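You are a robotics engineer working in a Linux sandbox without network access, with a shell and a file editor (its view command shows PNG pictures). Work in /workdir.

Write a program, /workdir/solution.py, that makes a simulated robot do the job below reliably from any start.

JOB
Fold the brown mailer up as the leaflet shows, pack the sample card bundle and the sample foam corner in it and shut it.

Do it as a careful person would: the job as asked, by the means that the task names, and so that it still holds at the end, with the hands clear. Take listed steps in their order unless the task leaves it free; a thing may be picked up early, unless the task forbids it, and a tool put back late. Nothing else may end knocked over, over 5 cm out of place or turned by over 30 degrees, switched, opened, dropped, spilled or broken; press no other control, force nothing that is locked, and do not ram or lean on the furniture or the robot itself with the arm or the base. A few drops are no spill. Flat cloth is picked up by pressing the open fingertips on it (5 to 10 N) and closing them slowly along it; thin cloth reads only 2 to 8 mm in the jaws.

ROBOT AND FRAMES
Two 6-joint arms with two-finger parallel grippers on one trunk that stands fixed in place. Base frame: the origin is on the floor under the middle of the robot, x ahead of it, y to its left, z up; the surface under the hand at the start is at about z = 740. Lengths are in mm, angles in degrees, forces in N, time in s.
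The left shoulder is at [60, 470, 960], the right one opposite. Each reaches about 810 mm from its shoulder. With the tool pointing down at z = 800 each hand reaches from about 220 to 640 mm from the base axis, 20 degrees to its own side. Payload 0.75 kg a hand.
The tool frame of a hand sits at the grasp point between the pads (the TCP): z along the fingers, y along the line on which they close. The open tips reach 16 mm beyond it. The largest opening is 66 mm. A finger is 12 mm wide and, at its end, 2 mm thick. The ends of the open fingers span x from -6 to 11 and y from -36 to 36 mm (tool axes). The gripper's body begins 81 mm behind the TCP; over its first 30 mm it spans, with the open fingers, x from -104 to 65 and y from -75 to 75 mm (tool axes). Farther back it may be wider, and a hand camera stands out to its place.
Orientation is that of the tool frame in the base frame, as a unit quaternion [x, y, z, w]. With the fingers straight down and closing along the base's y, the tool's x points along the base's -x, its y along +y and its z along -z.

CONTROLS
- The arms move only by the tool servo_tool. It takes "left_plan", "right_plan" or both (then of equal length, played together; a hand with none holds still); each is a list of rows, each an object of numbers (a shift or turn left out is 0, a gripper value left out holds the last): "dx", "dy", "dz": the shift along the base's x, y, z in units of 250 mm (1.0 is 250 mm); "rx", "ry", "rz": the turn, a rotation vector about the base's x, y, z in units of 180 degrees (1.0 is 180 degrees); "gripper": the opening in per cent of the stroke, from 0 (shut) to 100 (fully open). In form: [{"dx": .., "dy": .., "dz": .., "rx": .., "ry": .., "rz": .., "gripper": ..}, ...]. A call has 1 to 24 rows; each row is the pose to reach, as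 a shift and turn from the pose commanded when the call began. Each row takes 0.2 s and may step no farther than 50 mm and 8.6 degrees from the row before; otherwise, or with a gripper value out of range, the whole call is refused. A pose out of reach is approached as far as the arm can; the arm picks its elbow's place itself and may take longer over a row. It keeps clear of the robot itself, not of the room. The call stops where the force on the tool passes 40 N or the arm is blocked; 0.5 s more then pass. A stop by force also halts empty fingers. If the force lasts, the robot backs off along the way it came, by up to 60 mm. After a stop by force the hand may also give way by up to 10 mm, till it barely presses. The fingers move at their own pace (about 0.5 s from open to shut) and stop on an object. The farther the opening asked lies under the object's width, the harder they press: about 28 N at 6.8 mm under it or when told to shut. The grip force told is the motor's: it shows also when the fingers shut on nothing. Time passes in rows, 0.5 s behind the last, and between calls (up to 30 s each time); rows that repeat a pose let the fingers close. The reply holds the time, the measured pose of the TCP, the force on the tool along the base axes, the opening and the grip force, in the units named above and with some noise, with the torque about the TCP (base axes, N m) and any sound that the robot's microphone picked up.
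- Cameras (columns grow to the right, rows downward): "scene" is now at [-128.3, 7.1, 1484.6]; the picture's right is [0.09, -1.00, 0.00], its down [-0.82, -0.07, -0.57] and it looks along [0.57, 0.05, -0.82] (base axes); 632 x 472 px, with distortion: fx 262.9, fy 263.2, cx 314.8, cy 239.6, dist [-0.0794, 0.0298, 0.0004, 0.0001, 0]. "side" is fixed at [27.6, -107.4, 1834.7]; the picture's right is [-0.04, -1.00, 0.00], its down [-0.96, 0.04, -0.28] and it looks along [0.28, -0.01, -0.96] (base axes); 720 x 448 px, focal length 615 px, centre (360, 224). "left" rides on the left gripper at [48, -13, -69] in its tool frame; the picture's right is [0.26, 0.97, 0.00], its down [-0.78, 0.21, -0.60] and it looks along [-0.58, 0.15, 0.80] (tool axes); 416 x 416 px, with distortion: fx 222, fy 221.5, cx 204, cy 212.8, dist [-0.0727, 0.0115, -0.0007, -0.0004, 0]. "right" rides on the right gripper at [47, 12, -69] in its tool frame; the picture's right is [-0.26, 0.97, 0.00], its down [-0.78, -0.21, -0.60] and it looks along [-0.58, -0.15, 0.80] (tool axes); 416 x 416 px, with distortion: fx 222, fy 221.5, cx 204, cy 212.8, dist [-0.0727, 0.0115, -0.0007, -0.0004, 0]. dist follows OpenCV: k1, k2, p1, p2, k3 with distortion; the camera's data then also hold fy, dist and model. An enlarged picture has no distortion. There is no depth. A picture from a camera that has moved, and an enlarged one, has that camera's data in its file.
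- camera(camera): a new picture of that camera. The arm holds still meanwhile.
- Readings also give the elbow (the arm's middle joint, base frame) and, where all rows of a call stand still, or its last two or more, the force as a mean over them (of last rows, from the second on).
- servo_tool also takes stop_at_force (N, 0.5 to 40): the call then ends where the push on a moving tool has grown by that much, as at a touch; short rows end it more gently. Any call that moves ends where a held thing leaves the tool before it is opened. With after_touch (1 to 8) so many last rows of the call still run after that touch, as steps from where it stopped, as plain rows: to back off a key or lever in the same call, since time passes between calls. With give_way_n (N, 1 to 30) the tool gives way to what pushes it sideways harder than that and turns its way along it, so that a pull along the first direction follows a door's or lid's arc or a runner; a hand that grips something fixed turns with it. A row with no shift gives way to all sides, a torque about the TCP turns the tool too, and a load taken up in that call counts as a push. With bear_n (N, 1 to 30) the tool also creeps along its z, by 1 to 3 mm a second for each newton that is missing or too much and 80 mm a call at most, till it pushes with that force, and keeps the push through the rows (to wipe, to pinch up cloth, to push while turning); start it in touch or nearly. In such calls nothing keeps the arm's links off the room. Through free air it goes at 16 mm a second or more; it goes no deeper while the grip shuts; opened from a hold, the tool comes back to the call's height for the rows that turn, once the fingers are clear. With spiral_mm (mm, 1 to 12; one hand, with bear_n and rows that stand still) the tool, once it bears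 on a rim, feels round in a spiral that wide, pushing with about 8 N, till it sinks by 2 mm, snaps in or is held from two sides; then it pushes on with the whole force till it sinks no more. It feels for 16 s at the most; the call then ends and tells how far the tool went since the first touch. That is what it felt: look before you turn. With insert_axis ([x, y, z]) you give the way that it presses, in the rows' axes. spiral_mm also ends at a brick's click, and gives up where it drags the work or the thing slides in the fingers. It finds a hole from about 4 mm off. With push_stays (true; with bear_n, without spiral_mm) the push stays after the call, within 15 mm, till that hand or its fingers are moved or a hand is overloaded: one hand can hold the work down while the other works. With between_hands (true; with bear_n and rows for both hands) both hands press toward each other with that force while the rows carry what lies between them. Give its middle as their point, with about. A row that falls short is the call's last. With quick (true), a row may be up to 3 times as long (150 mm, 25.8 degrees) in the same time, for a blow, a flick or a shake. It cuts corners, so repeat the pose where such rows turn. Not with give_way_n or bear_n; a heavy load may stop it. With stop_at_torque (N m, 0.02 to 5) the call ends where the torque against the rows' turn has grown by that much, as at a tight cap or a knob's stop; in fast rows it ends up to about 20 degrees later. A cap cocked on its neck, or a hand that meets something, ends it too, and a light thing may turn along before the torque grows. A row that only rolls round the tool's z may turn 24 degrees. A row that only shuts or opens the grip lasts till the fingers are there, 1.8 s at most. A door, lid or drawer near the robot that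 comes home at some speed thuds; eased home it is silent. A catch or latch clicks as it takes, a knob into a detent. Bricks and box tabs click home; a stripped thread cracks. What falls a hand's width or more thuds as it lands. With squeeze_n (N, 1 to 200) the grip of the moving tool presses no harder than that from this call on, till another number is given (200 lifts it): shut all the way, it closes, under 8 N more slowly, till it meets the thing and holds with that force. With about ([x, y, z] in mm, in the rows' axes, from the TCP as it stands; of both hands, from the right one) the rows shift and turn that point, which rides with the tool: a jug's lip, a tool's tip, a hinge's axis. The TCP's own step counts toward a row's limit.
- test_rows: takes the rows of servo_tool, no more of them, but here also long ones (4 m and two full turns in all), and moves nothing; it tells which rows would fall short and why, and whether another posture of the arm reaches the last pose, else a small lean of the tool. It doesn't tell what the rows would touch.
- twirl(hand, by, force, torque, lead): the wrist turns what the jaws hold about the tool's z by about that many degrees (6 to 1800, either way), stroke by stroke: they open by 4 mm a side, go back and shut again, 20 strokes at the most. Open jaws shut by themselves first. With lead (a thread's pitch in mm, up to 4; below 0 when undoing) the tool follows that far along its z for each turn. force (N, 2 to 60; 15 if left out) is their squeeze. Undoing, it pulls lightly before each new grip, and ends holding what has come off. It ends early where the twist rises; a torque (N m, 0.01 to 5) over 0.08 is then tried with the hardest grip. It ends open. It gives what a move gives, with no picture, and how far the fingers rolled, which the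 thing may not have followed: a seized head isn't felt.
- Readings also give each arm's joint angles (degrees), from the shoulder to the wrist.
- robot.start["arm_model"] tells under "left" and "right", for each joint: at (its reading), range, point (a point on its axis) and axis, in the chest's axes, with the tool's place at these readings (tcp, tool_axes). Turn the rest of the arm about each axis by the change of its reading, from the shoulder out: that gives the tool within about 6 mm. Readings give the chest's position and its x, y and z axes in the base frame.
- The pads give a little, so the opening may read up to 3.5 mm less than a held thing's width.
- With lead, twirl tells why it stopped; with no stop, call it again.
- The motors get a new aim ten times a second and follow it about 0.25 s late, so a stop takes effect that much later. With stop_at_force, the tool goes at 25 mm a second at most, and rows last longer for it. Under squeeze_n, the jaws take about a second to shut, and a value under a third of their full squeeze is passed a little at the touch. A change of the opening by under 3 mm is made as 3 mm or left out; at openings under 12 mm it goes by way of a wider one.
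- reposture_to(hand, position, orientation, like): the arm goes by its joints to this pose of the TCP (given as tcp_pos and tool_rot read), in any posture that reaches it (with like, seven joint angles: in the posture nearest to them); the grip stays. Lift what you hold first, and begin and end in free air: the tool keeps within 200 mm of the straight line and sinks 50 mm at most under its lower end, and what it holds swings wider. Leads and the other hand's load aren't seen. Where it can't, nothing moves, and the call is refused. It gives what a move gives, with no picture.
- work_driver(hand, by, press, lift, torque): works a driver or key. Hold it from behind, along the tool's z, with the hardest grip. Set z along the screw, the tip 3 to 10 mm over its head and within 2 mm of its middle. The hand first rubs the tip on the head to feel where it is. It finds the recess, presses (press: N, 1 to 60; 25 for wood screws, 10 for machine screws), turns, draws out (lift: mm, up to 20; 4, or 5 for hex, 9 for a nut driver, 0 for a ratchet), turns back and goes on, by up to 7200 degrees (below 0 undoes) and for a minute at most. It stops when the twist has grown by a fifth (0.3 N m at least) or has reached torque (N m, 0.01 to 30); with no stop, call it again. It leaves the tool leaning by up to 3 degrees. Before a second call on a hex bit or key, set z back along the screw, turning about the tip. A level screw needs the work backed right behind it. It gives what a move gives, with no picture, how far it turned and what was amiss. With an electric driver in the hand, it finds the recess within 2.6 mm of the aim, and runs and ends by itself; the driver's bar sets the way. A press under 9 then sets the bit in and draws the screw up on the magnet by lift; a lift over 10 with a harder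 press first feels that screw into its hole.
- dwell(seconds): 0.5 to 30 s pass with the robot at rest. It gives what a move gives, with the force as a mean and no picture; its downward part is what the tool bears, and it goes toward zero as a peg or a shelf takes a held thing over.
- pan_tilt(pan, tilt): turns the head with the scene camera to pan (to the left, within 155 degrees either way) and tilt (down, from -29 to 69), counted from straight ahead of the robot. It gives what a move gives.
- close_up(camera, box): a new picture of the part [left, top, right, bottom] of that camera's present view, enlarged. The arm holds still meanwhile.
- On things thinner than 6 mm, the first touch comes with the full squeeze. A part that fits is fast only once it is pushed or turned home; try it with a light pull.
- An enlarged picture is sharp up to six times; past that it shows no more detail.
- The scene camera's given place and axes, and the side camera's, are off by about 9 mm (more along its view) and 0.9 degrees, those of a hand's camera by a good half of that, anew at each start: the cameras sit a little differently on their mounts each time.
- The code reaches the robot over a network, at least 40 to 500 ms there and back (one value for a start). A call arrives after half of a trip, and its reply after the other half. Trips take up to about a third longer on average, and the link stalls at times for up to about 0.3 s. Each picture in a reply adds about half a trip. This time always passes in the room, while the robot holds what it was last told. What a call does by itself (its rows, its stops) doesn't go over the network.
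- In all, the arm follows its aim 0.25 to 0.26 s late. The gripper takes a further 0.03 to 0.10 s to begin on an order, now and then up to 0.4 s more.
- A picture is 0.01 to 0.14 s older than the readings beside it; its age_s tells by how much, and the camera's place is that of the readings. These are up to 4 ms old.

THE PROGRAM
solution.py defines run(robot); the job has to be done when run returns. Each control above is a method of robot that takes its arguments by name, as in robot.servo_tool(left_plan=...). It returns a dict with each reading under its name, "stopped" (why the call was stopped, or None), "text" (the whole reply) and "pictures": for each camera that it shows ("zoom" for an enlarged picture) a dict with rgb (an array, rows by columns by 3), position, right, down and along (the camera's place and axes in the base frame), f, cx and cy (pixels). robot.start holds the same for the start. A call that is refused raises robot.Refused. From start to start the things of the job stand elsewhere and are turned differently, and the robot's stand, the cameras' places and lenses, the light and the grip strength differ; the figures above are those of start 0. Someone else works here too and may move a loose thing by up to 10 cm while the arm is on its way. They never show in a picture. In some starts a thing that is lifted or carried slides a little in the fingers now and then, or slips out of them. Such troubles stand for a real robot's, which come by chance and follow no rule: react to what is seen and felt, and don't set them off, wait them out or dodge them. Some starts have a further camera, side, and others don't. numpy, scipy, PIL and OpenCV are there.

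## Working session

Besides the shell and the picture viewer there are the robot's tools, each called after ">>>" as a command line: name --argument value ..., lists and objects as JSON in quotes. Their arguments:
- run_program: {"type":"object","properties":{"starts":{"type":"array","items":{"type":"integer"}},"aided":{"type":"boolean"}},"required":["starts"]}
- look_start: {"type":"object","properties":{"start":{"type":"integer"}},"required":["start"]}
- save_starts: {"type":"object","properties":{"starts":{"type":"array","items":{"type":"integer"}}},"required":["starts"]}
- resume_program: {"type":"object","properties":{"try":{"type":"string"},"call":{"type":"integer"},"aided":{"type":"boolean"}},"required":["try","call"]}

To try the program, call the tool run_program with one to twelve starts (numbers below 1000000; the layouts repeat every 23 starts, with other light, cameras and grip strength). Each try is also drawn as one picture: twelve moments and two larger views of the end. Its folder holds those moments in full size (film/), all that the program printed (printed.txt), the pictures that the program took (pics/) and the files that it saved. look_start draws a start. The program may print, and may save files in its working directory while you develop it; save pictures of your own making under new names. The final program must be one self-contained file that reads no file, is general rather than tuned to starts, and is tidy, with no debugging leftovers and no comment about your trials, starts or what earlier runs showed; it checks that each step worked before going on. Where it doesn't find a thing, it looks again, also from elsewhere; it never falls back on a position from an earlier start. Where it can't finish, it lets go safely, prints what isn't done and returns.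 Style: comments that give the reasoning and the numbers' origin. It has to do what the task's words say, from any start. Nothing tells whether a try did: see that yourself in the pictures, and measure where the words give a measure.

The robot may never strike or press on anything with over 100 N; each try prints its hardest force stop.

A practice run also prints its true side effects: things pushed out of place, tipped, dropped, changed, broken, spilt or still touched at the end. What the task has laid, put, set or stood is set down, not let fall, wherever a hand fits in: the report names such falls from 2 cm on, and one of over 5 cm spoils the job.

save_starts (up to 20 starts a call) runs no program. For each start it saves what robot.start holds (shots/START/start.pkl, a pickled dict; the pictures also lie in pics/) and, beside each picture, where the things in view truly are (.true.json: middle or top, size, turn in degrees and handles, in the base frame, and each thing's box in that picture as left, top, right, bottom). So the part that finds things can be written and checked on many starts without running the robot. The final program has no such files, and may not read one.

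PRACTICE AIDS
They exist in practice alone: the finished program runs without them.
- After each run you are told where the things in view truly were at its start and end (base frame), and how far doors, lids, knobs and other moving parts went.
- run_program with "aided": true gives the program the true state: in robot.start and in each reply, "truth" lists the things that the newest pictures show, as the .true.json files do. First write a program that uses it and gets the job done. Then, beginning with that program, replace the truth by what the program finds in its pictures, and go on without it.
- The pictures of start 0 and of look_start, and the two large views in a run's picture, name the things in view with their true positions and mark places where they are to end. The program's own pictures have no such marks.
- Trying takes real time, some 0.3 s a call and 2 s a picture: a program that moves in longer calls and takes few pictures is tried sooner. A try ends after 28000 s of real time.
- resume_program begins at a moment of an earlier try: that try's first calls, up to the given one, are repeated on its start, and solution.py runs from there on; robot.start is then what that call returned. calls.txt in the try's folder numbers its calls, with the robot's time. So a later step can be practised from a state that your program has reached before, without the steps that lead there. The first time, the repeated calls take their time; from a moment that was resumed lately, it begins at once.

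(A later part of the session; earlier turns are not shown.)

```bash
cd /workdir; cat src/j_job.py; cat /tmp/stub_carry.py; cat dev/mk.sh; cat dev/devjob.py
```

```text
# ---------------------------------------------------------------- the job
def swept(stations):
    """Points of the flat blank's outline as it is slid through some places."""
    corners = np.vstack([panel['outline'] for panel in PANELS.values()]) @ np.eye(2, 3)
    return np.vstack([a.toward(b, part).world(corners)
                      for a, b in zip(stations, stations[1:]) for part in np.linspace(0.15, 1, 7)])


class Job(Packer):
    """The steps of the job, each with its check and its repeats."""

    def __init__(self, robot):
        super().__init__(robot)
        self.for_back = self.for_front = self.for_ears = self.for_box = None      # where the mailer is worked on

    def work_place(self, x, y, yaw, footholds):
        """The place nearest to x, y at which the fingertips find the table under the given spots of the mailer."""
        def cost(place):
            short = 6 - depth_in(self.room.table, place.world([(*spot, 0) for spot in footholds])).min()
            return 20 * max(short, 0) + 2 * abs(place.x - x) + abs(place.y - y)

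        return min((Mailer(x + dx, y + dy, yaw) for dx in range(0, 31, 10) for dy in range(-100, 1, 10)), key=cost)

    def route(self, goal):
        """Places to slide the blank through so that its lid passes the leaflet."""
        start = self.mailer
        routes = [[goal]] + [[Mailer(start.x, y, yaw), goal]
                             for y in (goal.y, goal.y + 45) for yaw in (start.yaw, goal.yaw)]
        return max(routes, key=lambda route: min(self.room.off_leaflet(swept([start] + route)), 10) - 2 * len(route))

    def clear(self):
        """Takes both hands off the mailer and to rest."""
        for hand in HANDS:
            if self.arm[hand].push.any():
                self.let_go(hand)
        self.rest(*HANDS)

    def attempt(self, act, place=None):
        """Does a step with the mailer in its place, anew if it was moved meanwhile, and takes the hands away.

        One stop may be the joints' friction; at the second the step is broken off. Returns whether it was carried out.
        """
        for _ in range(4):
            trouble, done, self.patience = None, False, 1
            try:
                if place:
                    self.place(place)
                done = act() is not False
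            except (Moved, Blocked) as reason:
                trouble = reason
            self.patience = np.inf
            if trouble:
                self.say('TROUBLE', trouble)
                self.retreat()
            self.clear()
            if not isinstance(trouble, Moved):
                return done
            self.look()
        raise trouble

    def crease(self, name, least, expected, place, act, tries=4):
        """Works a crease, with the mailer in its place, until it is seen to stay folded by at least so much."""
        while self.mailer.folds[name] < least:
            if tries == 0:
                raise Failed(f'the {name} panel does not stay folded')
            tries -= 1
            self.look(expected if self.attempt(act, place) else {}, [name])

    def loosen(self, name, least, most, hand, place, crease, outward, camera, span):
        """Lifts a flat panel toward most degrees, again and again, until it stays far enough up for a finger."""
        misses = 0

        def act():
            nonlocal misses
            # The outer finger has only 2 mm to spare beside the panel, so each miss moves the aim farther out.
            spot = np.array(crease) + 1.5 * (misses % 4) * np.array(outward)
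            tilt = min(54, most - max(self.mailer.folds[name], 0))      # keeps the hand's body 20 mm up
            misses += not self.first_lift(hand, self.grip_at(spot, outward, camera), span, tilt)

        self.crease(name, least, {name: least + 5}, place, act, 9)

    def make_space(self):
        """Chooses the work places and takes the two things out of the mailer's way to them.

        At these places both arms reach the parts in hand with the gripper clear of the robot's deck. For the back wall
        the mailer is turned so that the left arm gets behind the lid; later its front wall faces the robot.
        """
        self.for_back = self.work_place(338, 112, -65, [(60, -120), (-150, 178)])
        self.for_front = self.work_place(395, 10, -90, [(-232, -26), (232, -26), (-125, -95), (125, -95)])
        self.for_box = self.work_place(345, self.for_front.y, -90, [(-235, 0), (235, 0)])
        self.for_ears = Mailer(self.for_box.x - 7, self.for_box.y, -94)
        lying = swept([self.mailer] + self.route(self.for_back))
        later = swept([self.for_back, self.for_front, self.for_box])
        for name in PACKING:
            self.put_aside(name, np.vstack([lying, later[later[:, 0] < 540]]))      # by then the lid is raised
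        self.look()
        for place in self.route(self.for_back)[:-1]:
            self.place(place, 25)

    def raise_back_wall(self):
        def act():
            self.hold('right', (75, -41), aim([-0.75, 0, -1], [0, -1, 0]))
            if self.mailer.folds['back'] < 16:
                self.hook_lid()
            self.fold_back()

        # The front wall's first lift needs the room that the lid will take.
        self.loosen('front', 22, 68, 'left', self.for_back, (60, -HALF_Y), (0, -1), [-1, 0, 0], 63)
        self.loosen('left wing', 10, 45, 'left', self.for_back, (-82, 178), (-1, 0), [0, 1, 0], 56)
        # The lid's weight keeps the wall leaning until the side walls catch its ears.
        self.crease('back', 44, {'back': 58}, self.for_back, act)

    def raise_front_wall(self):
        def act():
            self.hold('right', (76, 20), aim([-0.75, 0.05, -1], [1, 0, 0]), 19)
            if self.mailer.folds['front'] > 42 or self.raise_front('left'):
                self.overfold_front('left')

        # The first lifts of the inner walls need the room that the ears will take.
        for hand, s in SIDE.items():
            self.loosen(f'{hand} inner', 14, 60, hand, self.for_front, (s * 163.1, -26), (s, 0), [0, -1, 0], 63)
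        # Leaning out by over 18 degrees, the wall would hold its ears too high for the side walls to roll over.
        expected = {'front': 84, 'left front ear': -30, 'right front ear': -30}
        self.crease('front', 72, expected, self.for_front, act)

    def fold_ear(self, hand, wall, spot, R):
        """Folds one ear while the other hand pins the base at a spot."""
        place, fold = (self.for_front, self.fold_front_ear) if wall == 'front' else (self.for_ears, self.fold_back_ear)

        def act():
            self.hold(OTHER[hand], spot, R)
            fold(hand)

        ear = f'{hand} {wall} ear'
        self.crease(ear, 68, {ear: 86}, place, act)

    def fold_ears(self):
        """The pinning hand keeps as far from the working one as the ears already folded allow."""
        from_left = aim([0.75, 0, -1], [-0.87, -0.5, 0])
        self.fold_ear('left', 'front', (66, 5), aim([-0.7, 0, -1], [1, 0, 0]))
        self.fold_ear('right', 'front', (-75, 30), from_left)
        self.fold_ear('right', 'back', (-75, 30), from_left)
        self.fold_ear('left', 'back', (20, 0), aim([-0.2, 0, -1], [-1, 0, 0]))

    def lock_side(self, hand, roll, get_ready=lambda: None):
        """Rolls a side wall in and seats its tabs, until it is seen to stay upright with the hands off."""
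        outer, top, inner = (f'{hand} {part}' for part in ('outer', 'top', 'inner'))
        upright = dict.fromkeys((outer, top, inner, 'front', 'back', f'{hand} front ear', f'{hand} back ear'), 90)

        def act():
            # Under a wall that has sprung back there is no room for a finger to slide the mailer by.
            self.place(self.for_front, 12 if self.mailer.folds[top] < 20 else 40)
            roll()
            self.seat_side(hand)
            self.shift(hand, 0 * UP, OPEN)
            self.shift(hand, [0, -20, 90])

        for _ in range(5):
            get_ready()
            # A wall that is not locked springs back, its top strip creased or not, and so does the back wall.
            back = min(self.mailer.folds['back'] + 8, 90)
            sprung = [{outer: 50, top: 39, inner: 71, 'back': back}, {outer: 50, top: 2, inner: 64, 'back': back}]
            self.attempt(act)
            if self.look_among([upright, {}] + sprung, [f'{hand} wing']):
                # The tabs have caught; a push on the middle of the wall takes them right home.
                self.attempt(lambda: self.hold_wall(hand, -10, 24))
                self.look(upright)
                return
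            self.look({}, [outer, 'back'])
        raise Failed(f'the {hand} wall is not locked')

    def lock_right_side(self):
        def lift():
            self.hold('left', (-25, 0), aim([0.22, 0, -1], [1, -0.2, 0]), 22)
            self.raise_side('right', 88)

        def get_ready():
            # The back ear stands out over the wall. Coming down, it slides inward on a slope of over 30 degrees, but
            # sticks on a flatter one and pins the wall down.
            self.crease('right outer', 26, {'right outer': 40}, self.for_front, lift)
            self.look({}, ['back'])

        def roll():
            # The back ear only goes into the wall if the back wall is held upright.
            self.clamp_ear('left')
            self.roll_side('right')
            self.shift('left', 0 * UP, 30)
            self.shift('left', [0, -25, 110])

        self.lock_side('right', roll, get_ready)

    def lock_left_side(self):
        def roll():
            self.hold('right', (46, 2), aim([-0.22, 0.28, -1], [0, 1, 0]), 24)
            if self.mailer.folds['left outer'] < 24:
                # The wing, which was bent to lift the lid by, would now be in the wall's way.
                if self.mailer.folds['left wing'] > 6:
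                    self.turn_wing('left', -14, 0)
                self.raise_side('left', 76)
                self.mailer = self.mailer.but({'left outer': 32})
            self.roll_side('left')
            # Up between the walls and out past the lid.
            self.shift('right', [4, 0, 14], step=6, free=False)
            self.shift('right', [25, -15, 75])
            self.shift('right', [60, -40, 20])

        self.lock_side('left', roll)

    def pack_both(self):
        """The two things are 123 mm wide together and must end between the wings' lower edges, at X = -68 and 74.

        The open fingers cannot put the bundle that far left, nor the foam right against it, so each is pushed there.
        """
        self.place(self.for_box)
        for name, end, limit in (('card bundle', -9.5, -30), ('foam corner', 16, 32)):
            self.push_left(self.pack(name, self.for_box), end, limit)
            self.lift_off(PACKING[name][0])

    def survey_lid(self, expected):
        """Measures the lid, its flap and its wings by their silhouettes; returns the scene camera's view.

        From the front a leaning lid looks like a folded flap, so the right hand's camera adds a view from the side.
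        A wing that is folded far enough shows in neither, and keeps its expected angle unless it is seen to stand out.
        """
        front = self.look(expected)
        self.swing(right=self.way([265, -10, 300], aim([-0.15, 0, -1], [1, 0, 0]), OPEN))
        side = self.hand_view('right')
        side = View(side.data, white_balance(side)).at(side.position, side.axes)
        self.rest('right')
        self.mailer = fit_lid([front, side], self.mailer)
        self.say('lid', *[self.mailer.folds[name] for name in carried('lid')])
        return front

    def crease_lid(self):
        """Does whatever is still to do until the lid stands upright with its wings and its flap folded in."""
        def upright():
            self.hold_edge('left', -10, 18)
            self.open_lid('right')

        def wing(hand):
            self.hold_wall(OTHER[hand], -20, 20)
            # Turned to 110 degrees, a wing springs back to 58, where the pinch can take it up.
            if self.mailer.folds[f'{hand} wing'] < 48 and not self.turn_wing(hand, 110, 58):
                return False
            pinched = self.pinch_wing(hand)
            if pinched and hand == 'left':           # the pinch steadies the lid for its flap
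                self.touch('left', Way(*self.arm['left'].pose(), 0, -7 * UP))
                self.let_go('right')
                self.fold_flap('right')
                self.rest('right')
            self.release_wing(hand)
            return pinched

        for _ in range(8):
            folds = self.mailer.folds
            # A wing short of a right angle would come down on the side wall instead of inside it.
            if folds['lid'] > 20:
                act, expected = upright, {}
            elif folds['right wing'] < 85:
                act, expected = functools.partial(wing, 'right'), {'right wing': 95}
            elif folds['left wing'] < 85 or folds['flap'] < 48:
                act, expected = functools.partial(wing, 'left'), {'left wing': 102}
            else:
                return
            self.survey_lid(expected if self.attempt(act, self.for_box) else {})
        raise Failed('the wings and the flap do not stay folded')

    def fold_wings(self):
        self.survey_lid({'left wing': 0, 'right wing': 0})
        self.crease_lid()

    def is_flush(self, view):
        """Shut, the top is one evenly lit plane right up to the front wall.

        The flap of a lid that is 6 mm ajar shows as a strip half as bright as the top.
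        """
        top = [[(X, Y, 66) for X in range(-70, 71, 2)] for Y in range(-51, 47, 2)]
        # A high percentile of each row passes over the print.
        rows = np.percentile(sample(view.bright, view.project(self.mailer.world(top))), 80, axis=1)
        self.say('flush?', rows.min() / rows.max())
        return rows.min() > 0.8 * rows.max()

    def shut(self):
        """Shuts the lid until it is seen to stay flush, with flap and wings inside, after the hands have left."""
        def tuck():
            self.hold_edge('left', -10, 18)
            self.shut_lid('right')

        tucked = False
        for _ in range(5):
            if tucked:                               # the flap is inside, so a push on the lid is all that is missing
                self.attempt(lambda: self.hold('right', (10, -30, 66), aim([-0.2, 0, -1], [1, 0, 0]), 22))
            else:
                self.crease_lid()
                self.attempt(tuck, self.for_box)
            view = self.survey_lid({'flap': 90})
            folds = self.mailer.folds
            tucked = folds['lid'] > 66 and min(folds[name] for name in carried('lid')[1:]) > 70
            if tucked and folds['lid'] > 84 and self.is_flush(view):
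                return
        raise Failed('the lid is not shut')

    def steps(self):
        return [('cal', 'finding the mailer', self.prepare),
                ('space', 'making room', self.make_space),
                ('back', 'raising the back wall', self.raise_back_wall),
                ('front', 'raising the front wall', self.raise_front_wall),
                ('ears', 'folding the ears in', self.fold_ears),
                ('right', 'locking the right wall', self.lock_right_side),
                ('left', 'locking the left wall', self.lock_left_side),
                ('packed', 'packing the card bundle and the foam corner', self.pack_both),
                ('wings', 'folding the wings and the flap in', self.fold_wings),
                ('shut', 'shutting the lid', self.shut)]

    def back_off(self):
        """Lets go by undoing the last moves, which also puts back what a hand carries, and takes the hands away."""
        self.patience = np.inf
        with contextlib.suppress(Failed, self.robot.Refused):
            self.retreat()
            self.clear()


def run(robot):
    job = Job(robot)
    steps = job.steps()
    for number, (_, _, step) in enumerate(steps):
        try:
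            step()
        except Exception as reason:                  # whatever went wrong, the hands must not stay on the work
            job.back_off()
            print(f'Stopped: {reason}. Not done:', ', '.join(title for _, title, _ in steps[number:]) + '.')
            return
    print('The mailer is folded, packed and shut.')
def run(robot):
    def show(tag, r):
        t = robot.close_up(camera='scene', box=[230, 170, 390, 290]).get('truth') or []
        robot.camera(camera='left')
        print(tag, r.get('stopped'), r.get('left_tcp_pos'), r.get('left_gripper_width'), r.get('left_grip_force'),
              [(x.get('centre'), x.get('yaw'), x.get('tilt')) for x in t if x['name'] == 'sample card bundle'])
    show('start', robot.dwell(seconds=0.5))
    show('up', robot.servo_tool(left_plan=[dict(dz=21 * k / 250) for k in range(1, 5)]))
    for _ in range(4):
        show('across', robot.servo_tool(left_plan=[dict(dy=-22.6 * k / 250) for k in range(1, 3)]))
#!/bin/bash
# mk.sh "args of go"
printf "import sys; sys.path.insert(0,'/workdir/dev')\nfrom go import *\ndef run(robot): go(robot,$1)\n" > /workdir/solution.py
from lib import *
import os
SHORT={'front wall':'front','back wall':'back','lid':'lid','tuck flap':'flap'}
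for _h in HANDS: SHORT.update({_h+' outer wall':_h+' outer',_h+' wall top':_h+' top',_h+' inner wall':_h+' inner',_h+' front ear':_h+' front ear',_h+' back ear':_h+' back ear',_h+' lid wing':_h+' wing'})
def tfolds(truth): return {SHORT[t['name'][13:]]:t['now'] for t in truth or [] if 'now' in t}
def tpose(truth):
    for t in truth or []:
        if t['name']=='brown mailer': return t['centre'][:2]+[t['yaw'],t['tilt']]
    return []
def ab(n): return ''.join(w[0] for w in n.split()) if ' ' in n else n
def fs(f,lim=1.5): return ' '.join('%s=%.0f'%(ab(k),v) for k,v in sorted(f.items()) if abs(v)>lim)
class Rec:
    def __init__(s,robot): s.robot=robot; s.start=robot.start; s.log=[]; s.n=0; s.truth=None; s.job=None; s.tag=''; s.Refused=robot.Refused
    def __getattr__(s,name):
        f=getattr(s.robot,name)
        def call(**kw):
            r=f(**kw); s.n+=1
            if r.get('stopped'): print('STOP',s.n,r['stopped'])
            if 'sound' in r.get('text','').lower() or 'click' in r.get('text','').lower(): print('HEARD',s.n,r.get('heard','?'+r['text'][-80:]))
            for c,p in (r.get('pictures') or {}).items():
                if name not in('camera','close_up'): continue
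                s.truth=r.get('truth'); p=dict(p); p['truth']=s.truth; p['tag']=s.tag; p['n']=s.n; p['state']={k:v for k,v in s.job.reply.items() if k not in('pictures','text','truth','arm_model')}
                j=s.job; p['scene_error']=j.scene_error; p['gains']=j.gains; p['mailer']=j.mailer and (j.mailer.x,j.mailer.y,j.mailer.yaw,dict(j.mailer.folds)); p['errors']={h:j.arm[h].errors for h in HANDS}; p['guess']=s.__dict__.get('guess'); p['mounts']={h:(j.arm[h].mount.position,j.arm[h].mount.axes,j.arm[h].pose()) for h in HANDS if getattr(j.arm[h],'mount',None)}
                s.log.append((kw.get('camera')+('_zoom' if c=='zoom' else ''),p))
            return r
        return call
def begin(robot,cls,ck=None):
    rec=Rec(robot)
    if ck:
        d=pickle.load(open(ck,'rb')); j=object.__new__(cls); j.gains=(1,1,1); j.clicks=0; j.stopped=''; j.patience=np.inf; j.order=list(HANDS); j.__dict__.update(d['job']); j.robot=rec; rec.n=d['n']; j.reply=d['reply']; [(a.__dict__.setdefault('synced',True),a.__dict__.setdefault('trail',[])) for a in j.arm.values()]
    else: j=cls(rec)
    rec.job=j; return j
def check(j,name):
    if getattr(j,'dry',0): return
    d={k:v for k,v in j.__dict__.items() if k not in('robot','reply') and not callable(v)}
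    o=d['overview'].at(d['overview'].position,d['overview'].axes); d['overview']=o
    for v in [o]+[a.mount for a in j.arm.values() if getattr(a,'mount',None)]:
        for k in ('rgb','bright','brown','robot'): v.__dict__.pop(k,None)
        v.data={k:x for k,x in v.data.items() if k!='rgb'}
    pickle.dump(dict(job=d,n=j.robot.n,reply={k:v for k,v in j.reply.items() if k!='pictures'}),open('ck_%s.pkl'%name,'wb')); isinstance(name,str) and print('CK',name,j.robot.n)
def end(j): pickle.dump(j.robot.log,open('log.pkl','wb'))
def peek(j,tag,P=None,rad=150):
    j.robot.tag=tag
    if P is None: v=j.mailer_view(j.mailer)
    else: v=j.close_up(j.mailer.world(np.array(P)+rad*np.array([[1,0,0],[-1,0,0],[0,1,0],[0,-1,0]])))
    j.robot.tag=''; f=tfolds(j.robot.truth); print(tag,'|',fs(f),tpose(j.robot.truth)); return v,f
def tip(j,h,t=TIP): p,R=j.arm[h].pose(); return j.mailer.local(p+R@t)
def rep(j,h,tag='',t=TIP):
    a=j.arm[h]; p,R=a.pose(a.wanted); print(tag,h[0],'want',j.mailer.local(p+R@t),'at',tip(j,h,t),'F',a.force@j.mailer.axes)
def at(j,P,R,g=None,t=TIP,F=(0,0,0)):
    R=j.mailer.axes@R; return Way(j.mailer.world(P)-R@t,R,g,j.mailer.axes@F)
class Dry:
    start=None; Refused=Exception
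    def dwell(s,**k): return s.job.reply
def dry(j):
    def play(commands,**o):
        for h,p in commands.items():
            a=j.arm[h]; a.command=p[-1][0]; a.q=a.command+a.lag(a.command,0)
            for q,g in p:
                if g is not None: a.opening=g; a.width=max(g,6)
            P,R=a.pose(); z=min((P+R@(TIP+[0,s*a.opening/2,0]))[2] for s in(-1,1)); a.force=np.array([0,0,3*max(0,2-z)])
        return True
    for a in j.arm.values(): a.lag_terms=a.lag_terms*0; a.learn=lambda k:0; a.lead=lambda q,p:0*q
    def reposture(h,p,R,bend=1):
        a=j.arm[h]; q=a.posture(p,R,bend)
        if q is None: raise Failed('reposture %s'%p)
        j.play({h:[(x,None) for x in np.linspace(a.q,q,20)]}); a.wanted=q; a.push=np.zeros(3); a.trim=np.zeros(3); a.synced=True
    j.reposture=reposture
    j.play=play; j.close_up=lambda *a,**k:None; j.picture=lambda *a,**k:None; j.mailer_view=lambda *a,**k:None
    j.fit_mailer=lambda v,g,*a,**k:(g,300,1.0); j.robot.robot.job=j; j.dry=True
_begin=begin
def begin(robot,cls,ck=None):
    if isinstance(robot,Dry) and not ck:
        robot.start=pickle.load(open('/workdir/shots/12/start.pkl','rb')); j=_begin(robot,cls); j.mailer=Mailer(*eval(os.environ.get('M','387,130,-88')))
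        for h,a in j.arm.items(): a.q=a.wanted=a.command=a.solve(REST[h],DOWN,a.q); a.synced=True
        j.prepare=lambda:None
    else: j=_begin(robot,cls,ck)
    if isinstance(robot,Dry): dry(j)
    return j

def trace(j):
    move=j.move; j.robot.moves=[]
    def wrapped(ways,**o):
        q0={h:j.arm[h].q for h in ways}; ok=move(ways,**o)
        for h in ways:
            a=j.arm[h]; p,R,pts,ax=a.chain(a.q)
            j.robot.moves.append(dict(h=h,q=a.q,q0=q0[h],qc=a.command,want=a.wanted,s=a.heading,g=a.load(a.q),F=a.force,T=np.array(j.reply.get(h+'_wrist_torque',[0,0,0])),free=o.get('free',True),J=np.r_[np.cross(ax,p-pts).T,ax.T],R=R,tag=j.robot.tag,n=j.robot.n))
        return ok
    j.move=wrapped
def end(j):
    pickle.dump(j.robot.log,open('log.pkl','wb')); pickle.dump(j.robot.__dict__.get('moves',[]),open('moves.pkl','wb'))
def tf(j,n=None,P=(0,-60,30),r=110):
    j.close_up(j.mailer.world(np.array(P)+r*np.array([[1,0,0],[-1,0,0],[0,1,0],[0,-1,0]]))); f=tfolds(j.robot.truth)
    return f.get(n,np.nan) if n else fs(f)
def hover(j,h,w,tol=0.8):
    a=j.arm[h]; off=np.zeros(3)
    for k in range(4):
        j.move({h:[Way(w.p+off,w.R,w.opening)]},free=k==0); e=w.p-a.pose()[0]
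        if np.abs(e[:2]).max()<tol: break
        off=off+e*[1,1,0]
    return j.mailer.axes.T@off
def relook(j,tag='look'):
    v,f=peek(j,tag); j.mailer=j.fit_mailer(v,j.mailer.but(f))[0]
def wait(j,s): j.take(j.robot.dwell(seconds=s))
def note(j,tag):
    j.robot.tag=tag; j.close_up(j.mailer.world(np.array([[230,0,0],[-230,0,0],[0,200,100],[0,-120,0]]))); j.robot.tag=''
    if getattr(j,'dry',0): return
    s=' '.join('%s%s w%.0f F%s'%(h[0],np.round(j.where(h)).astype(int).tolist(),j.arm[h].width,np.round(j.arm[h].force@j.mailer.axes).astype(int).tolist()) for h in HANDS if j.where(h)[2]<170).replace(', ',',')
    f=tfolds(j.robot.truth); f={k:v for k,v in f.items() if abs(v-j.mailer.folds[k])>4}
    print(' ',tag,s,'|',fs(f,-1),str(tpose(j.robot.truth)).replace('.0','').replace(' ',''),things(j) if tag in('over','pushed') else '')
Hands.note=note
def relook(j,tag='look',dryf=None):
    if getattr(j,'dry',0): j.mailer=j.mailer.but(dryf); return
    j.robot.tag=tag; v=j.mailer_view(j.mailer); j.robot.tag=''; f=tfolds(j.robot.truth); m,c,s=j.fit_mailer(v,j.mailer.but(f),slack=14); j.mailer=m
    print(tag,'|',fs(f),tpose(j.robot.truth),'fit %.0f %.0f %.1f n%d %.2f'%(m.x,m.y,m.yaw,c,s))
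def fold(j,**f):
    j.mailer=j.mailer.but({k.replace('_',' '):v for k,v in f.items()})

def need(j,name,lo,hi=999):
    if getattr(j,'dry',0): return
    v=tfolds(j.robot.truth).get(name)
    if v is not None and not lo<=v<=hi: raise Failed('%s=%.0f'%(name,v))

def resync(j):
    if getattr(j,'dry',0):
        for a in j.arm.values(): a.synced=True
        return
    L=pickle.load(open('/workdir/runs/051_start12/ck_ri.pkl','rb'))['job']['arm']
    for h in HANDS: j.arm[h].lag_terms=L[h].lag_terms; j.arm[h].lag_doubt=L[h].lag_doubt; j.reposture(h,REST[h],DOWN)
def foot(j,h,tag):
    j.robot.tag=tag; j.close_up(j.mailer.world(np.array([[150,0,0],[-150,0,0],[0,100,100],[0,-80,0]]))); j.robot.tag=''
    if getattr(j,'dry',0): return
    f=tfolds(j.robot.truth); o,t,i=[f.get(h+' '+n,np.nan) for n in('outer','top','inner')]; a=np.radians(np.cumsum([o,t,i])); L=np.array([63.1,6.8,65.3])
    s=' '.join('%s%s w%.1f F%s'%(k[0],np.round(j.where(k)).astype(int).tolist(),j.arm[k].width,np.round(j.arm[k].force@j.mailer.axes).astype(int).tolist()) for k in HANDS).replace(', ',',')
    print(' ',tag,s,'g%.0f'%j.reply[h+'_grip_force'],'| %.1f %.1f %.1f foot u%.1f z%.1f'%(o,t,i,93.2+L@np.cos(a),1.5+L@np.sin(a)),'b%.0f f%.0f'%(f.get('back',np.nan),f.get('front',np.nan)),str(tpose(j.robot.truth)).replace('.0','').replace(' ',''))
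Hands.foot=foot

def say(j,*a): print('   ',*[np.round(x,2) if isinstance(x,(float,np.floating)) else x for x in a])
Arms.say=say
def things(j):
    out=''
    for t in j.robot.truth or []:
        if t['name'].startswith('sample'): out+=' %s%s yaw%.0f t%.0f'%(t['name'][7],np.round(j.mailer.local(np.array(t['centre'])-TABLE)).astype(int).tolist(),wrap(t['yaw']-j.mailer.yaw),t.get('tilt',0))
    return out
_look=Cell.look
def devlook(j,expected=None,measure=()):
    if getattr(j,'dry',0): j.mailer=j.mailer.but(expected); return
    j.robot.tag='look:'+','.join(measure); g=j.mailer.but(expected); j.robot.guess=(g.x,g.y,g.yaw,dict(g.folds)); v=_look(j,expected,measure); j.robot.tag=''
    f=tfolds(j.robot.truth); m=j.mailer; tp=tpose(j.robot.truth)
    s=' '.join('%s=%.0f/%.0f'%(ab(k),m.folds[k],f.get(k,np.nan)) for k in measure)
    bad=' '.join('%s=%.0f/%.0f'%(ab(k),m.folds[k],f[k]) for k in f if k not in measure and abs(f[k]-m.folds[k])>9)
    print('#%d look %.0f %.0f %.0f'%(j.robot.n,m.x,m.y,m.yaw),'(%+.0f %+.0f %+.0f t%.0f)'%(m.x-tp[0],m.y-tp[1],wrap(m.yaw-tp[2]),tp[3]) if tp else '',s,bad and '~ '+bad)
    if getattr(j,'cheat',0): j.mailer=m.but({k:f[k] for k in measure if k in f})
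    check(j,j.robot.n)
    return v
Cell.look=devlook

_survey=Job.survey_lid
def devsurvey(j,e):
    v=_survey(j,e); f=tfolds(j.robot.truth); print('    true',fs({n:f[n] for n in carried('lid') if n in f},-1)); check(j,j.robot.n); return v
Job.survey_lid=devsurvey

_take=Arms.take
def devtake(j,r): j.reply=r; return _take(j,r)
Arms.take=devtake
_init=Arms.__init__
def devinit(j,robot): _init(j,robot); j.reply=robot.start
Arms.__init__=devinit
Cell.mailer_view=lambda j,m:j.close_up(np.vstack(m.outlines()))
Hands.wait=lambda j,s:j.take(j.robot.dwell(seconds=s))
```

```bash
cd /workdir; cat src/f_cell.py src/g_hands.py
```

```text
# ---------------------------------------------------------------- the work cell
DOWN = aim([0, 0, -1], [-1, 0, 0])
# Before its own shoulder an arm is out of the scene camera's view of the mailer.
REST = {'left': np.array([300.0, 400, 210]), 'right': np.array([300.0, -400, 210])}
# Hand poses for calibrating: lean of the fingers forward and inward, turn about the vertical, distance of the camera.
# They move every joint widely; none leans straight away from the shoulder, where the wrist would be singular.
SURVEY = ((0.0, 0.0, -20, 290), (0.5, -0.2, -50, 230), (0.3, -0.3, -100, 250), (0.0, 0.0, -90, 210),
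          (-0.25, 0.3, -70, 280), (-0.3, 0.6, 10, 270), (-0.4, 0.6, 60, 230), (0.1, 0.2, 100, 260),
          (0.0, 0.2, 40, 220), (0.2, 0.1, -10, 240))


class Cell(Arms):
    """The arms together with the cameras and what is known of the mailer and the room."""

    def __init__(self, robot):
        super().__init__(robot)
        self.overview = View(robot.start['pictures']['scene'])
        self.scene_error, self.gains = np.zeros(6), (1, 1, 1)
        self.mailer = self.room = None

    def picture(self, camera, gains=(1, 1, 1)):
        return View(self.robot.camera(camera=camera)['pictures'][camera], gains)

    def scene(self):
        return self.picture('scene', self.gains).moved(self.scene_error)

    def hand_view(self, hand):
        """A picture of a hand's camera, with the camera where the calibration puts it."""
        (p, R), mount = self.arm[hand].pose(), self.arm[hand].mount
        return self.picture(hand).at(p + R @ mount.position, R @ mount.axes)

    def close_up(self, points):
        """An enlarged scene picture that holds the given points; it is sharp up to six times."""
        pixels = self.overview.moved(self.scene_error).project(points)
        size = self.overview.size
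        half = np.minimum(size / 2, size * max(((np.ptp(pixels, axis=0) / 2 + 8) / size).max(), 1 / 12))
        middle = np.clip((pixels.min(0) + pixels.max(0)) / 2, half, size - half)
        reply = self.robot.close_up(camera='scene', box=[int(v) for v in (*(middle - half), *(middle + half))])
        return View(reply['pictures']['zoom'], self.gains).moved(self.scene_error)

    def find_blank(self):
        """Searches the table before the robot for the flat blank; returns it and its picture if its outline fits."""
        guess = search_mailer(self.scene(), Mailer(350, 0, 0), range(0, 360, 4), 260)
        view = self.close_up(np.vstack(guess.outlines()))
        blank = fit_mailer(view, guess)
        _, _, count, share = fit_scene_camera(view, blank)
        return (blank, view) if count > 120 and share > 0.6 else (None, None)

    @staticmethod
    def survey_poses(hand, blank):
        """Hand poses from which the hand's camera looks at the blank."""
        s = -SIDE[hand]
        place, along = np.array([48, -13 * s, -69]), unit([-0.58, 0.15 * s, 0.8])     # the camera in the tool frame
        for forward, inward, yaw, distance in SURVEY:
            R = aim([forward, -s * inward, -1], yawed(s * yaw) @ [-1, 0, 0])
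            p = [min(blank.x + 40, 390), blank.y + s * 50, 0] - R @ (place + distance * along)
            # Stay above the deck's edge, short of the leaflet and within easy reach.
            yield np.array([np.clip(p[0], 250, 370), s * np.clip(s * p[1], -20, 400), max(p[2], 115)]), R

    def survey(self, hand, blank):
        """Pictures of the blank from many postures; each gives the true pose of the camera relative to the blank.

        Returns these fixes, the camera's given pose in the tool frame, the pixels of the finger ends and their opening.
        """
        arm, fixes, corners, mount = self.arm[hand], [], [], None
        for p, R in self.survey_poses(hand, blank):
            if arm.solve(p, R, arm.wanted) is None:
                continue
            self.move({hand: [Way(p, R, OPEN)]}, step=48, turn=8)
            view = self.picture(hand)
            p, R = arm.pose()
            mount = view.at((view.position - p) @ R, R.T @ view.axes)
            corners.append([find_finger_corner(view, mount.project(finger_corner(side, arm.width)), side)
                            for side in (-1, 1)])
            x, information, count, share = fit_outline(lambda x: (view.moved(x), blank), [20] * 3 + [0.06] * 3,
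                                                       (35, 35, 30, 20, 12, 8, 5, 4))
            if count > 60 and share > 0.6:
                # Play in the joints adds about 0.5 mm and 0.1 degrees to the fit's own uncertainty.
                doubt = np.linalg.inv(information) + np.diag([0.5] * 3 + [0.002] * 3) ** 2
                fixes.append((arm.q, view.moved(x), np.linalg.cholesky(np.linalg.inv(doubt)).T))
        self.move({hand: [Way(REST[hand], DOWN, OPEN)]}, step=48, turn=8)
        arm.trail = []
        return fixes, mount, np.median(corners, 0), arm.width

    def calibrate(self):
        """Finds the errors of both arms and of the scene camera, with the flat blank as the gauge.

        False if the blank is not seen well enough, or if it was moved meanwhile.
        """
        blank, view = self.find_blank()
        if blank is None:
            return False
        surveys = {hand: self.survey(hand, blank) for hand in HANDS}
        again = self.find_blank()[0]
        if again is None or not again.near(blank, 2, 1) or min(len(fixes) for fixes, *_ in surveys.values()) < 5:
            return False
        # How large the unknowns may be, the readings being off by some mm and 2 to 6 degrees: for each arm its joint
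        # zeros, its foot and its camera's mount; then the blank's place, the table's height and the blank's turn.
        sizes = np.r_[np.radians([1] * 3 + [2.5] * 3), [4] * 3, np.radians([0.3] * 3), [4] * 3, np.radians([0.35] * 3)]
        sizes = np.r_[sizes, sizes, 20, 20, 10, 0.03]

        def misses(x):
            out, pivot, Q = [x / sizes], blank.world([0, 0, 0]), spin([0, 0, x[39]])
            for hand, errors in zip(HANDS, (x[:18], x[18:36])):
                fixes, mount, corners, width = surveys[hand]
                mount = mount.moved(errors[12:])
                # The finger ends, seen to 0.8 pixels, tie the camera to the tool.
                out.append((mount.project([finger_corner(side, width) for side in (-1, 1)]) - corners).ravel() / 0.8)
                for q, seen, weight in fixes:
                    p, R = self.arm[hand].pose(q, errors)
                    shift = p + R @ mount.position - (pivot + x[36:39] + Q @ (seen.position - pivot))
                    out.append(weight @ np.r_[shift, turn_between(Q @ seen.axes, R @ mount.axes)])
            return np.concatenate(out)

        x = least_squares(misses, np.zeros(40), x_scale=sizes, loss='soft_l1', f_scale=2).x
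        for hand, errors in zip(HANDS, (x[:18], x[18:36])):
            errors[8] -= x[38]                       # from here on the table top is at z = 0
            self.arm[hand].errors, self.arm[hand].mount = errors, surveys[hand][1].moved(errors[12:])
        self.mailer = Mailer(blank.x + x[36], blank.y + x[37], blank.yaw + np.degrees(x[39]))
        self.scene_error = fit_scene_camera(view, self.mailer)[0]
        return True

    def prepare(self):
        """Finds the blank and calibrates on it; where that fails it looks again, then with the head turned."""
        for hand in HANDS:
            self.reposture(hand, REST[hand], DOWN)
        pan, tilt = self.robot.start['head pan, tilt']
        for turn in (0, 0, 12, -12):
            if turn:
                self.robot.pan_tilt(pan=pan + turn, tilt=tilt)
            self.overview = self.picture('scene')
            self.gains = white_balance(self.overview)
            if self.calibrate():
                self.room = Room(self.scene(), self.mailer)
                return
        raise Failed('the flat mailer was not found')

    def look(self, expected=None, measure=()):
        """Finds the mailer again, its creases being about as expected, measures those named and returns the view."""
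        guess, before = self.mailer.but(expected), self.mailer.folds
        for _ in range(3):
            margin = guess.world([[-130, -100, 0], [130, -100, 0]])
            view = self.close_up(np.vstack(self.mailer.outlines() + guess.outlines() + [margin]))
            found = search_mailer(view, guess, range(-44, 45, 4), 130)
            if found.near(guess, 20, 10):
                break
            # It has been moved, perhaps partly out of the close-up.
            guess = self.mailer = search_mailer(self.scene(), guess, range(-60, 61, 4), 170)
        tensor = contrast(view, view.scale(found))
        # Off the table the lid's creases give under its weight, so they are fitted along with the place.
        loose = {name: 5 for name in ('back', 'lid', 'flap') if guess.folds['back'] > 5}
        mailer = fit_mailer(view, found, loose, 6)
        for name in measure:
            # What hangs on the panel is either as expected or, if the step failed, as it was.
            bases, unchanged = [mailer], mailer.but({other: before[other] for other in carried(name)})
            if any(unchanged.folds[other] != mailer.folds[other] for other in carried(name)[1:]):
                bases.append(unchanged)
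            angles = range(-50 if 'ear' in name else -4, 131, 4)      # only an ear can hang outward
            mailer = max((base.but({name: float(angle)}) for base in bases for angle in angles),
                         key=lambda m: edge_support(view, tensor, m, name))
        self.mailer = fit_mailer(view, mailer, loose | dict.fromkeys(measure, 3), 4)
        return view

    def look_among(self, outcomes, measure):
        """Fits each outcome that a step may have had and keeps the best fit; returns whether it is the first one."""
        before, fits = self.mailer, []
        for expected in outcomes:
            self.mailer = before
            view = self.look(expected, measure)
            fits.append((self.room.misfit(view, self.mailer), view, self.mailer))
        self.say('misfits', *[fit[0] for fit in fits])
        least, view, self.mailer = min(fits, key=lambda fit: fit[0])
        # The first outcome may have lost only by a poor fit of the lid, so it is also tried on the best fit.
        # A side wall in the wrong pose makes 30 cm^2 or more.
        hoped = self.mailer.but(outcomes[0])
        if least < fits[0][0] and self.room.misfit(view, hoped) < 8:
            self.mailer = hoped
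            return True
        return least == fits[0][0]
# ---------------------------------------------------------------- simple moves
def finger(R, toward, opening):
    """The end of the finger that lies toward a direction, in the tool frame."""
    return TIP + [0, np.sign(R[:, 1] @ toward) * opening / 2, 0]


class Hands(Cell):
    """Moves that the steps of the job are made of; places are in the mailer's frame."""

    def way(self, point, R, opening=None, tip=TIP, push=(0, 0, 0)):
        """The Way that puts a point of the tool, by default the middle between the finger ends, at a place."""
        R = self.mailer.axes @ R
        return Way(self.mailer.world(point) - R @ tip, R, opening, self.mailer.axes @ push)

    def where(self, hand, tip=TIP):
        p, R = self.arm[hand].pose()
        return self.mailer.local(p + R @ tip)

    def comfort(self, hand, ways, mailers=None):
        """The worst margin along some poses, up to 30; below zero they are awkward, and at -inf out of reach.

        It is in mm to the room and the mailer, and in degrees to a straight wrist, a straight or doubled-up elbow and
        the limits of the two rolling joints.
        """
        arm, worst = self.arm[hand], 30
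        edges = [edge_points(m, self.overview.position)[0][::3] for m in mailers or [self.mailer]]
        q = arm.posture(ways[0].p, ways[0].R)
        for way, near in zip(ways, itertools.cycle(edges)):
            q = None if q is None else arm.solve(way.p, way.R, q)
            if q is None:
                return -np.inf
            angles = np.degrees(q)
            worst = min(worst, self.room.clearance(way) - 8, off_hand(way, near) - 14,
                        abs(angles[4]) - 8, angles[2] - 35, 152 - angles[2], 170 - np.abs(angles[[3, 5]]).max())
        return worst

    def go(self, hand, *ways, **options):
        return self.move({hand: ways}, **options)

    def touch(self, hand, *ways, step=6, turn=4, **options):
        """A move in contact, at 30 mm a second: the robot's stops take a quarter of a second to act."""
        return self.move({hand: ways}, step=step, turn=turn, free=False, **options)

    def swing(self, **goals):
        """Takes hands through free air by their joints, never lower than the lower end of the way."""
        ways = {}
        for hand, goal in goals.items():
            arm = self.arm[hand]
            arm.trim = np.zeros(3)
            q = arm.posture(goal.p, goal.R)
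            if q is None:
                raise Blocked(f'the {hand} arm does not reach {np.round(goal.p + TABLE)}')
            count = 1 + int(np.abs(q - arm.wanted).max() / np.radians(4.5))
            poses = [arm.pose(between_q) for between_q in np.linspace(arm.wanted, q, count + 1)]
            floor = min(poses[0][0][2], goal.p[2])
            ways[hand] = [Way([*p[:2], max(p[2], floor)], R, goal.opening) for p, R in poses[1:]]
        self.move(ways, step=48, turn=8.4)
        for hand, goal in goals.items():
            del self.arm[hand].trail[:-1]
            if not self.arm[hand].synced:
                self.reposture(hand, goal.p, goal.R)

    def shift(self, hand, by, opening=None, **options):
        """Ends any push and moves straight from where the hand is."""
        arm = self.arm[hand]
        p, R = arm.pose()
        arm.wanted, arm.trim = arm.q, np.zeros(3)
        return self.go(hand, Way(p + self.mailer.axes @ by, R, opening), **options)

    def rest(self, *hands):
        """An upturned wrist has to pass through its singular place, which only the robot's own joint move can do."""
        upright = {hand: Way(REST[hand], DOWN) for hand in hands if self.arm[hand].q[4] > 0}
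        if upright:
            self.swing(**upright)
        for hand in hands:
            if np.linalg.norm(self.arm[hand].pose()[0] - REST[hand]) > 8:
                self.reposture(hand, REST[hand], DOWN)

    def settle(self, hand, way, within=0.8):
        """Goes to a pose in free air and trims the aim until the fingertips stand over it."""
        arm = self.arm[hand]
        for attempt in range(4):
            self.go(hand, way, free=attempt == 0)
            p, R = arm.pose()
            miss = (way.p + way.R @ TIP - p - R @ TIP) * [1, 1, 0]
            if np.abs(miss).max() < within:
                break
            arm.trim = arm.trim + miss

    def follow(self, hand, *ways, step=9, give=20):
        """A slow move against a light load: what the soft arm lags behind is added to its aim, up to give mm."""
        arm = self.arm[hand]
        for way in ways:
            for _ in range(3):
                self.touch(hand, way, step=step, turn=6)
                p, R = arm.pose()
                miss = way.p + way.R @ TIP - p - R @ TIP
                arm.trim = arm.trim + 0.7 * miss
                arm.trim *= give / max(give, np.linalg.norm(arm.trim))
                if np.linalg.norm(miss) < 3.5:
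                    break

    def press(self, hand, way):
        """Comes down on a surface, lets the lagging arm catch up, and bears on it."""
        return self.touch(hand, *[Way(way.p, way.R, way.opening)] * 2, way, step=4)

    def hold(self, hand, point, R, force=20):
        """Pins the mailer to the table with the shut fingertips; 20 N hold it against the creases' few newtons."""
        point = np.array([*point, 2 * BOARD][:3])
        self.swing(**{hand: self.way(point - 50 * R[:, 2] + 75 * UP, R, 0)})
        self.go(hand, self.way(point + 12 * UP, R))
        self.press(hand, self.way(point, R, push=-force * UP))
        self.confirm()

    def confirm(self):
        """Someone may have moved the mailer while the hand was on its way; once it is pinned, it stays."""
        before = self.mailer
        view = self.close_up(before.world([[x, y, 0] for x in (-260, 260) for y in (-130, 300)]))
        found = search_mailer(view, before, range(-24, 25, 4), 120)
        self.say('confirm', found.off(before)) if found.off(before) > 9 else 0
        if found.off(before) > 18:                   # two of the search's steps of 4 degrees
            self.mailer = found
            raise Moved('the mailer keeps being moved')

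    def let_go(self, hand):
        """Lifts a hand that bears on the mailer, and draws it back along its fingers."""
        self.shift(hand, 12 * UP, step=6, free=False)
        back = -self.mailer.axes.T @ self.arm[hand].pose()[1][:, 2]
        self.shift(hand, 50 * back + 65 * UP)
```

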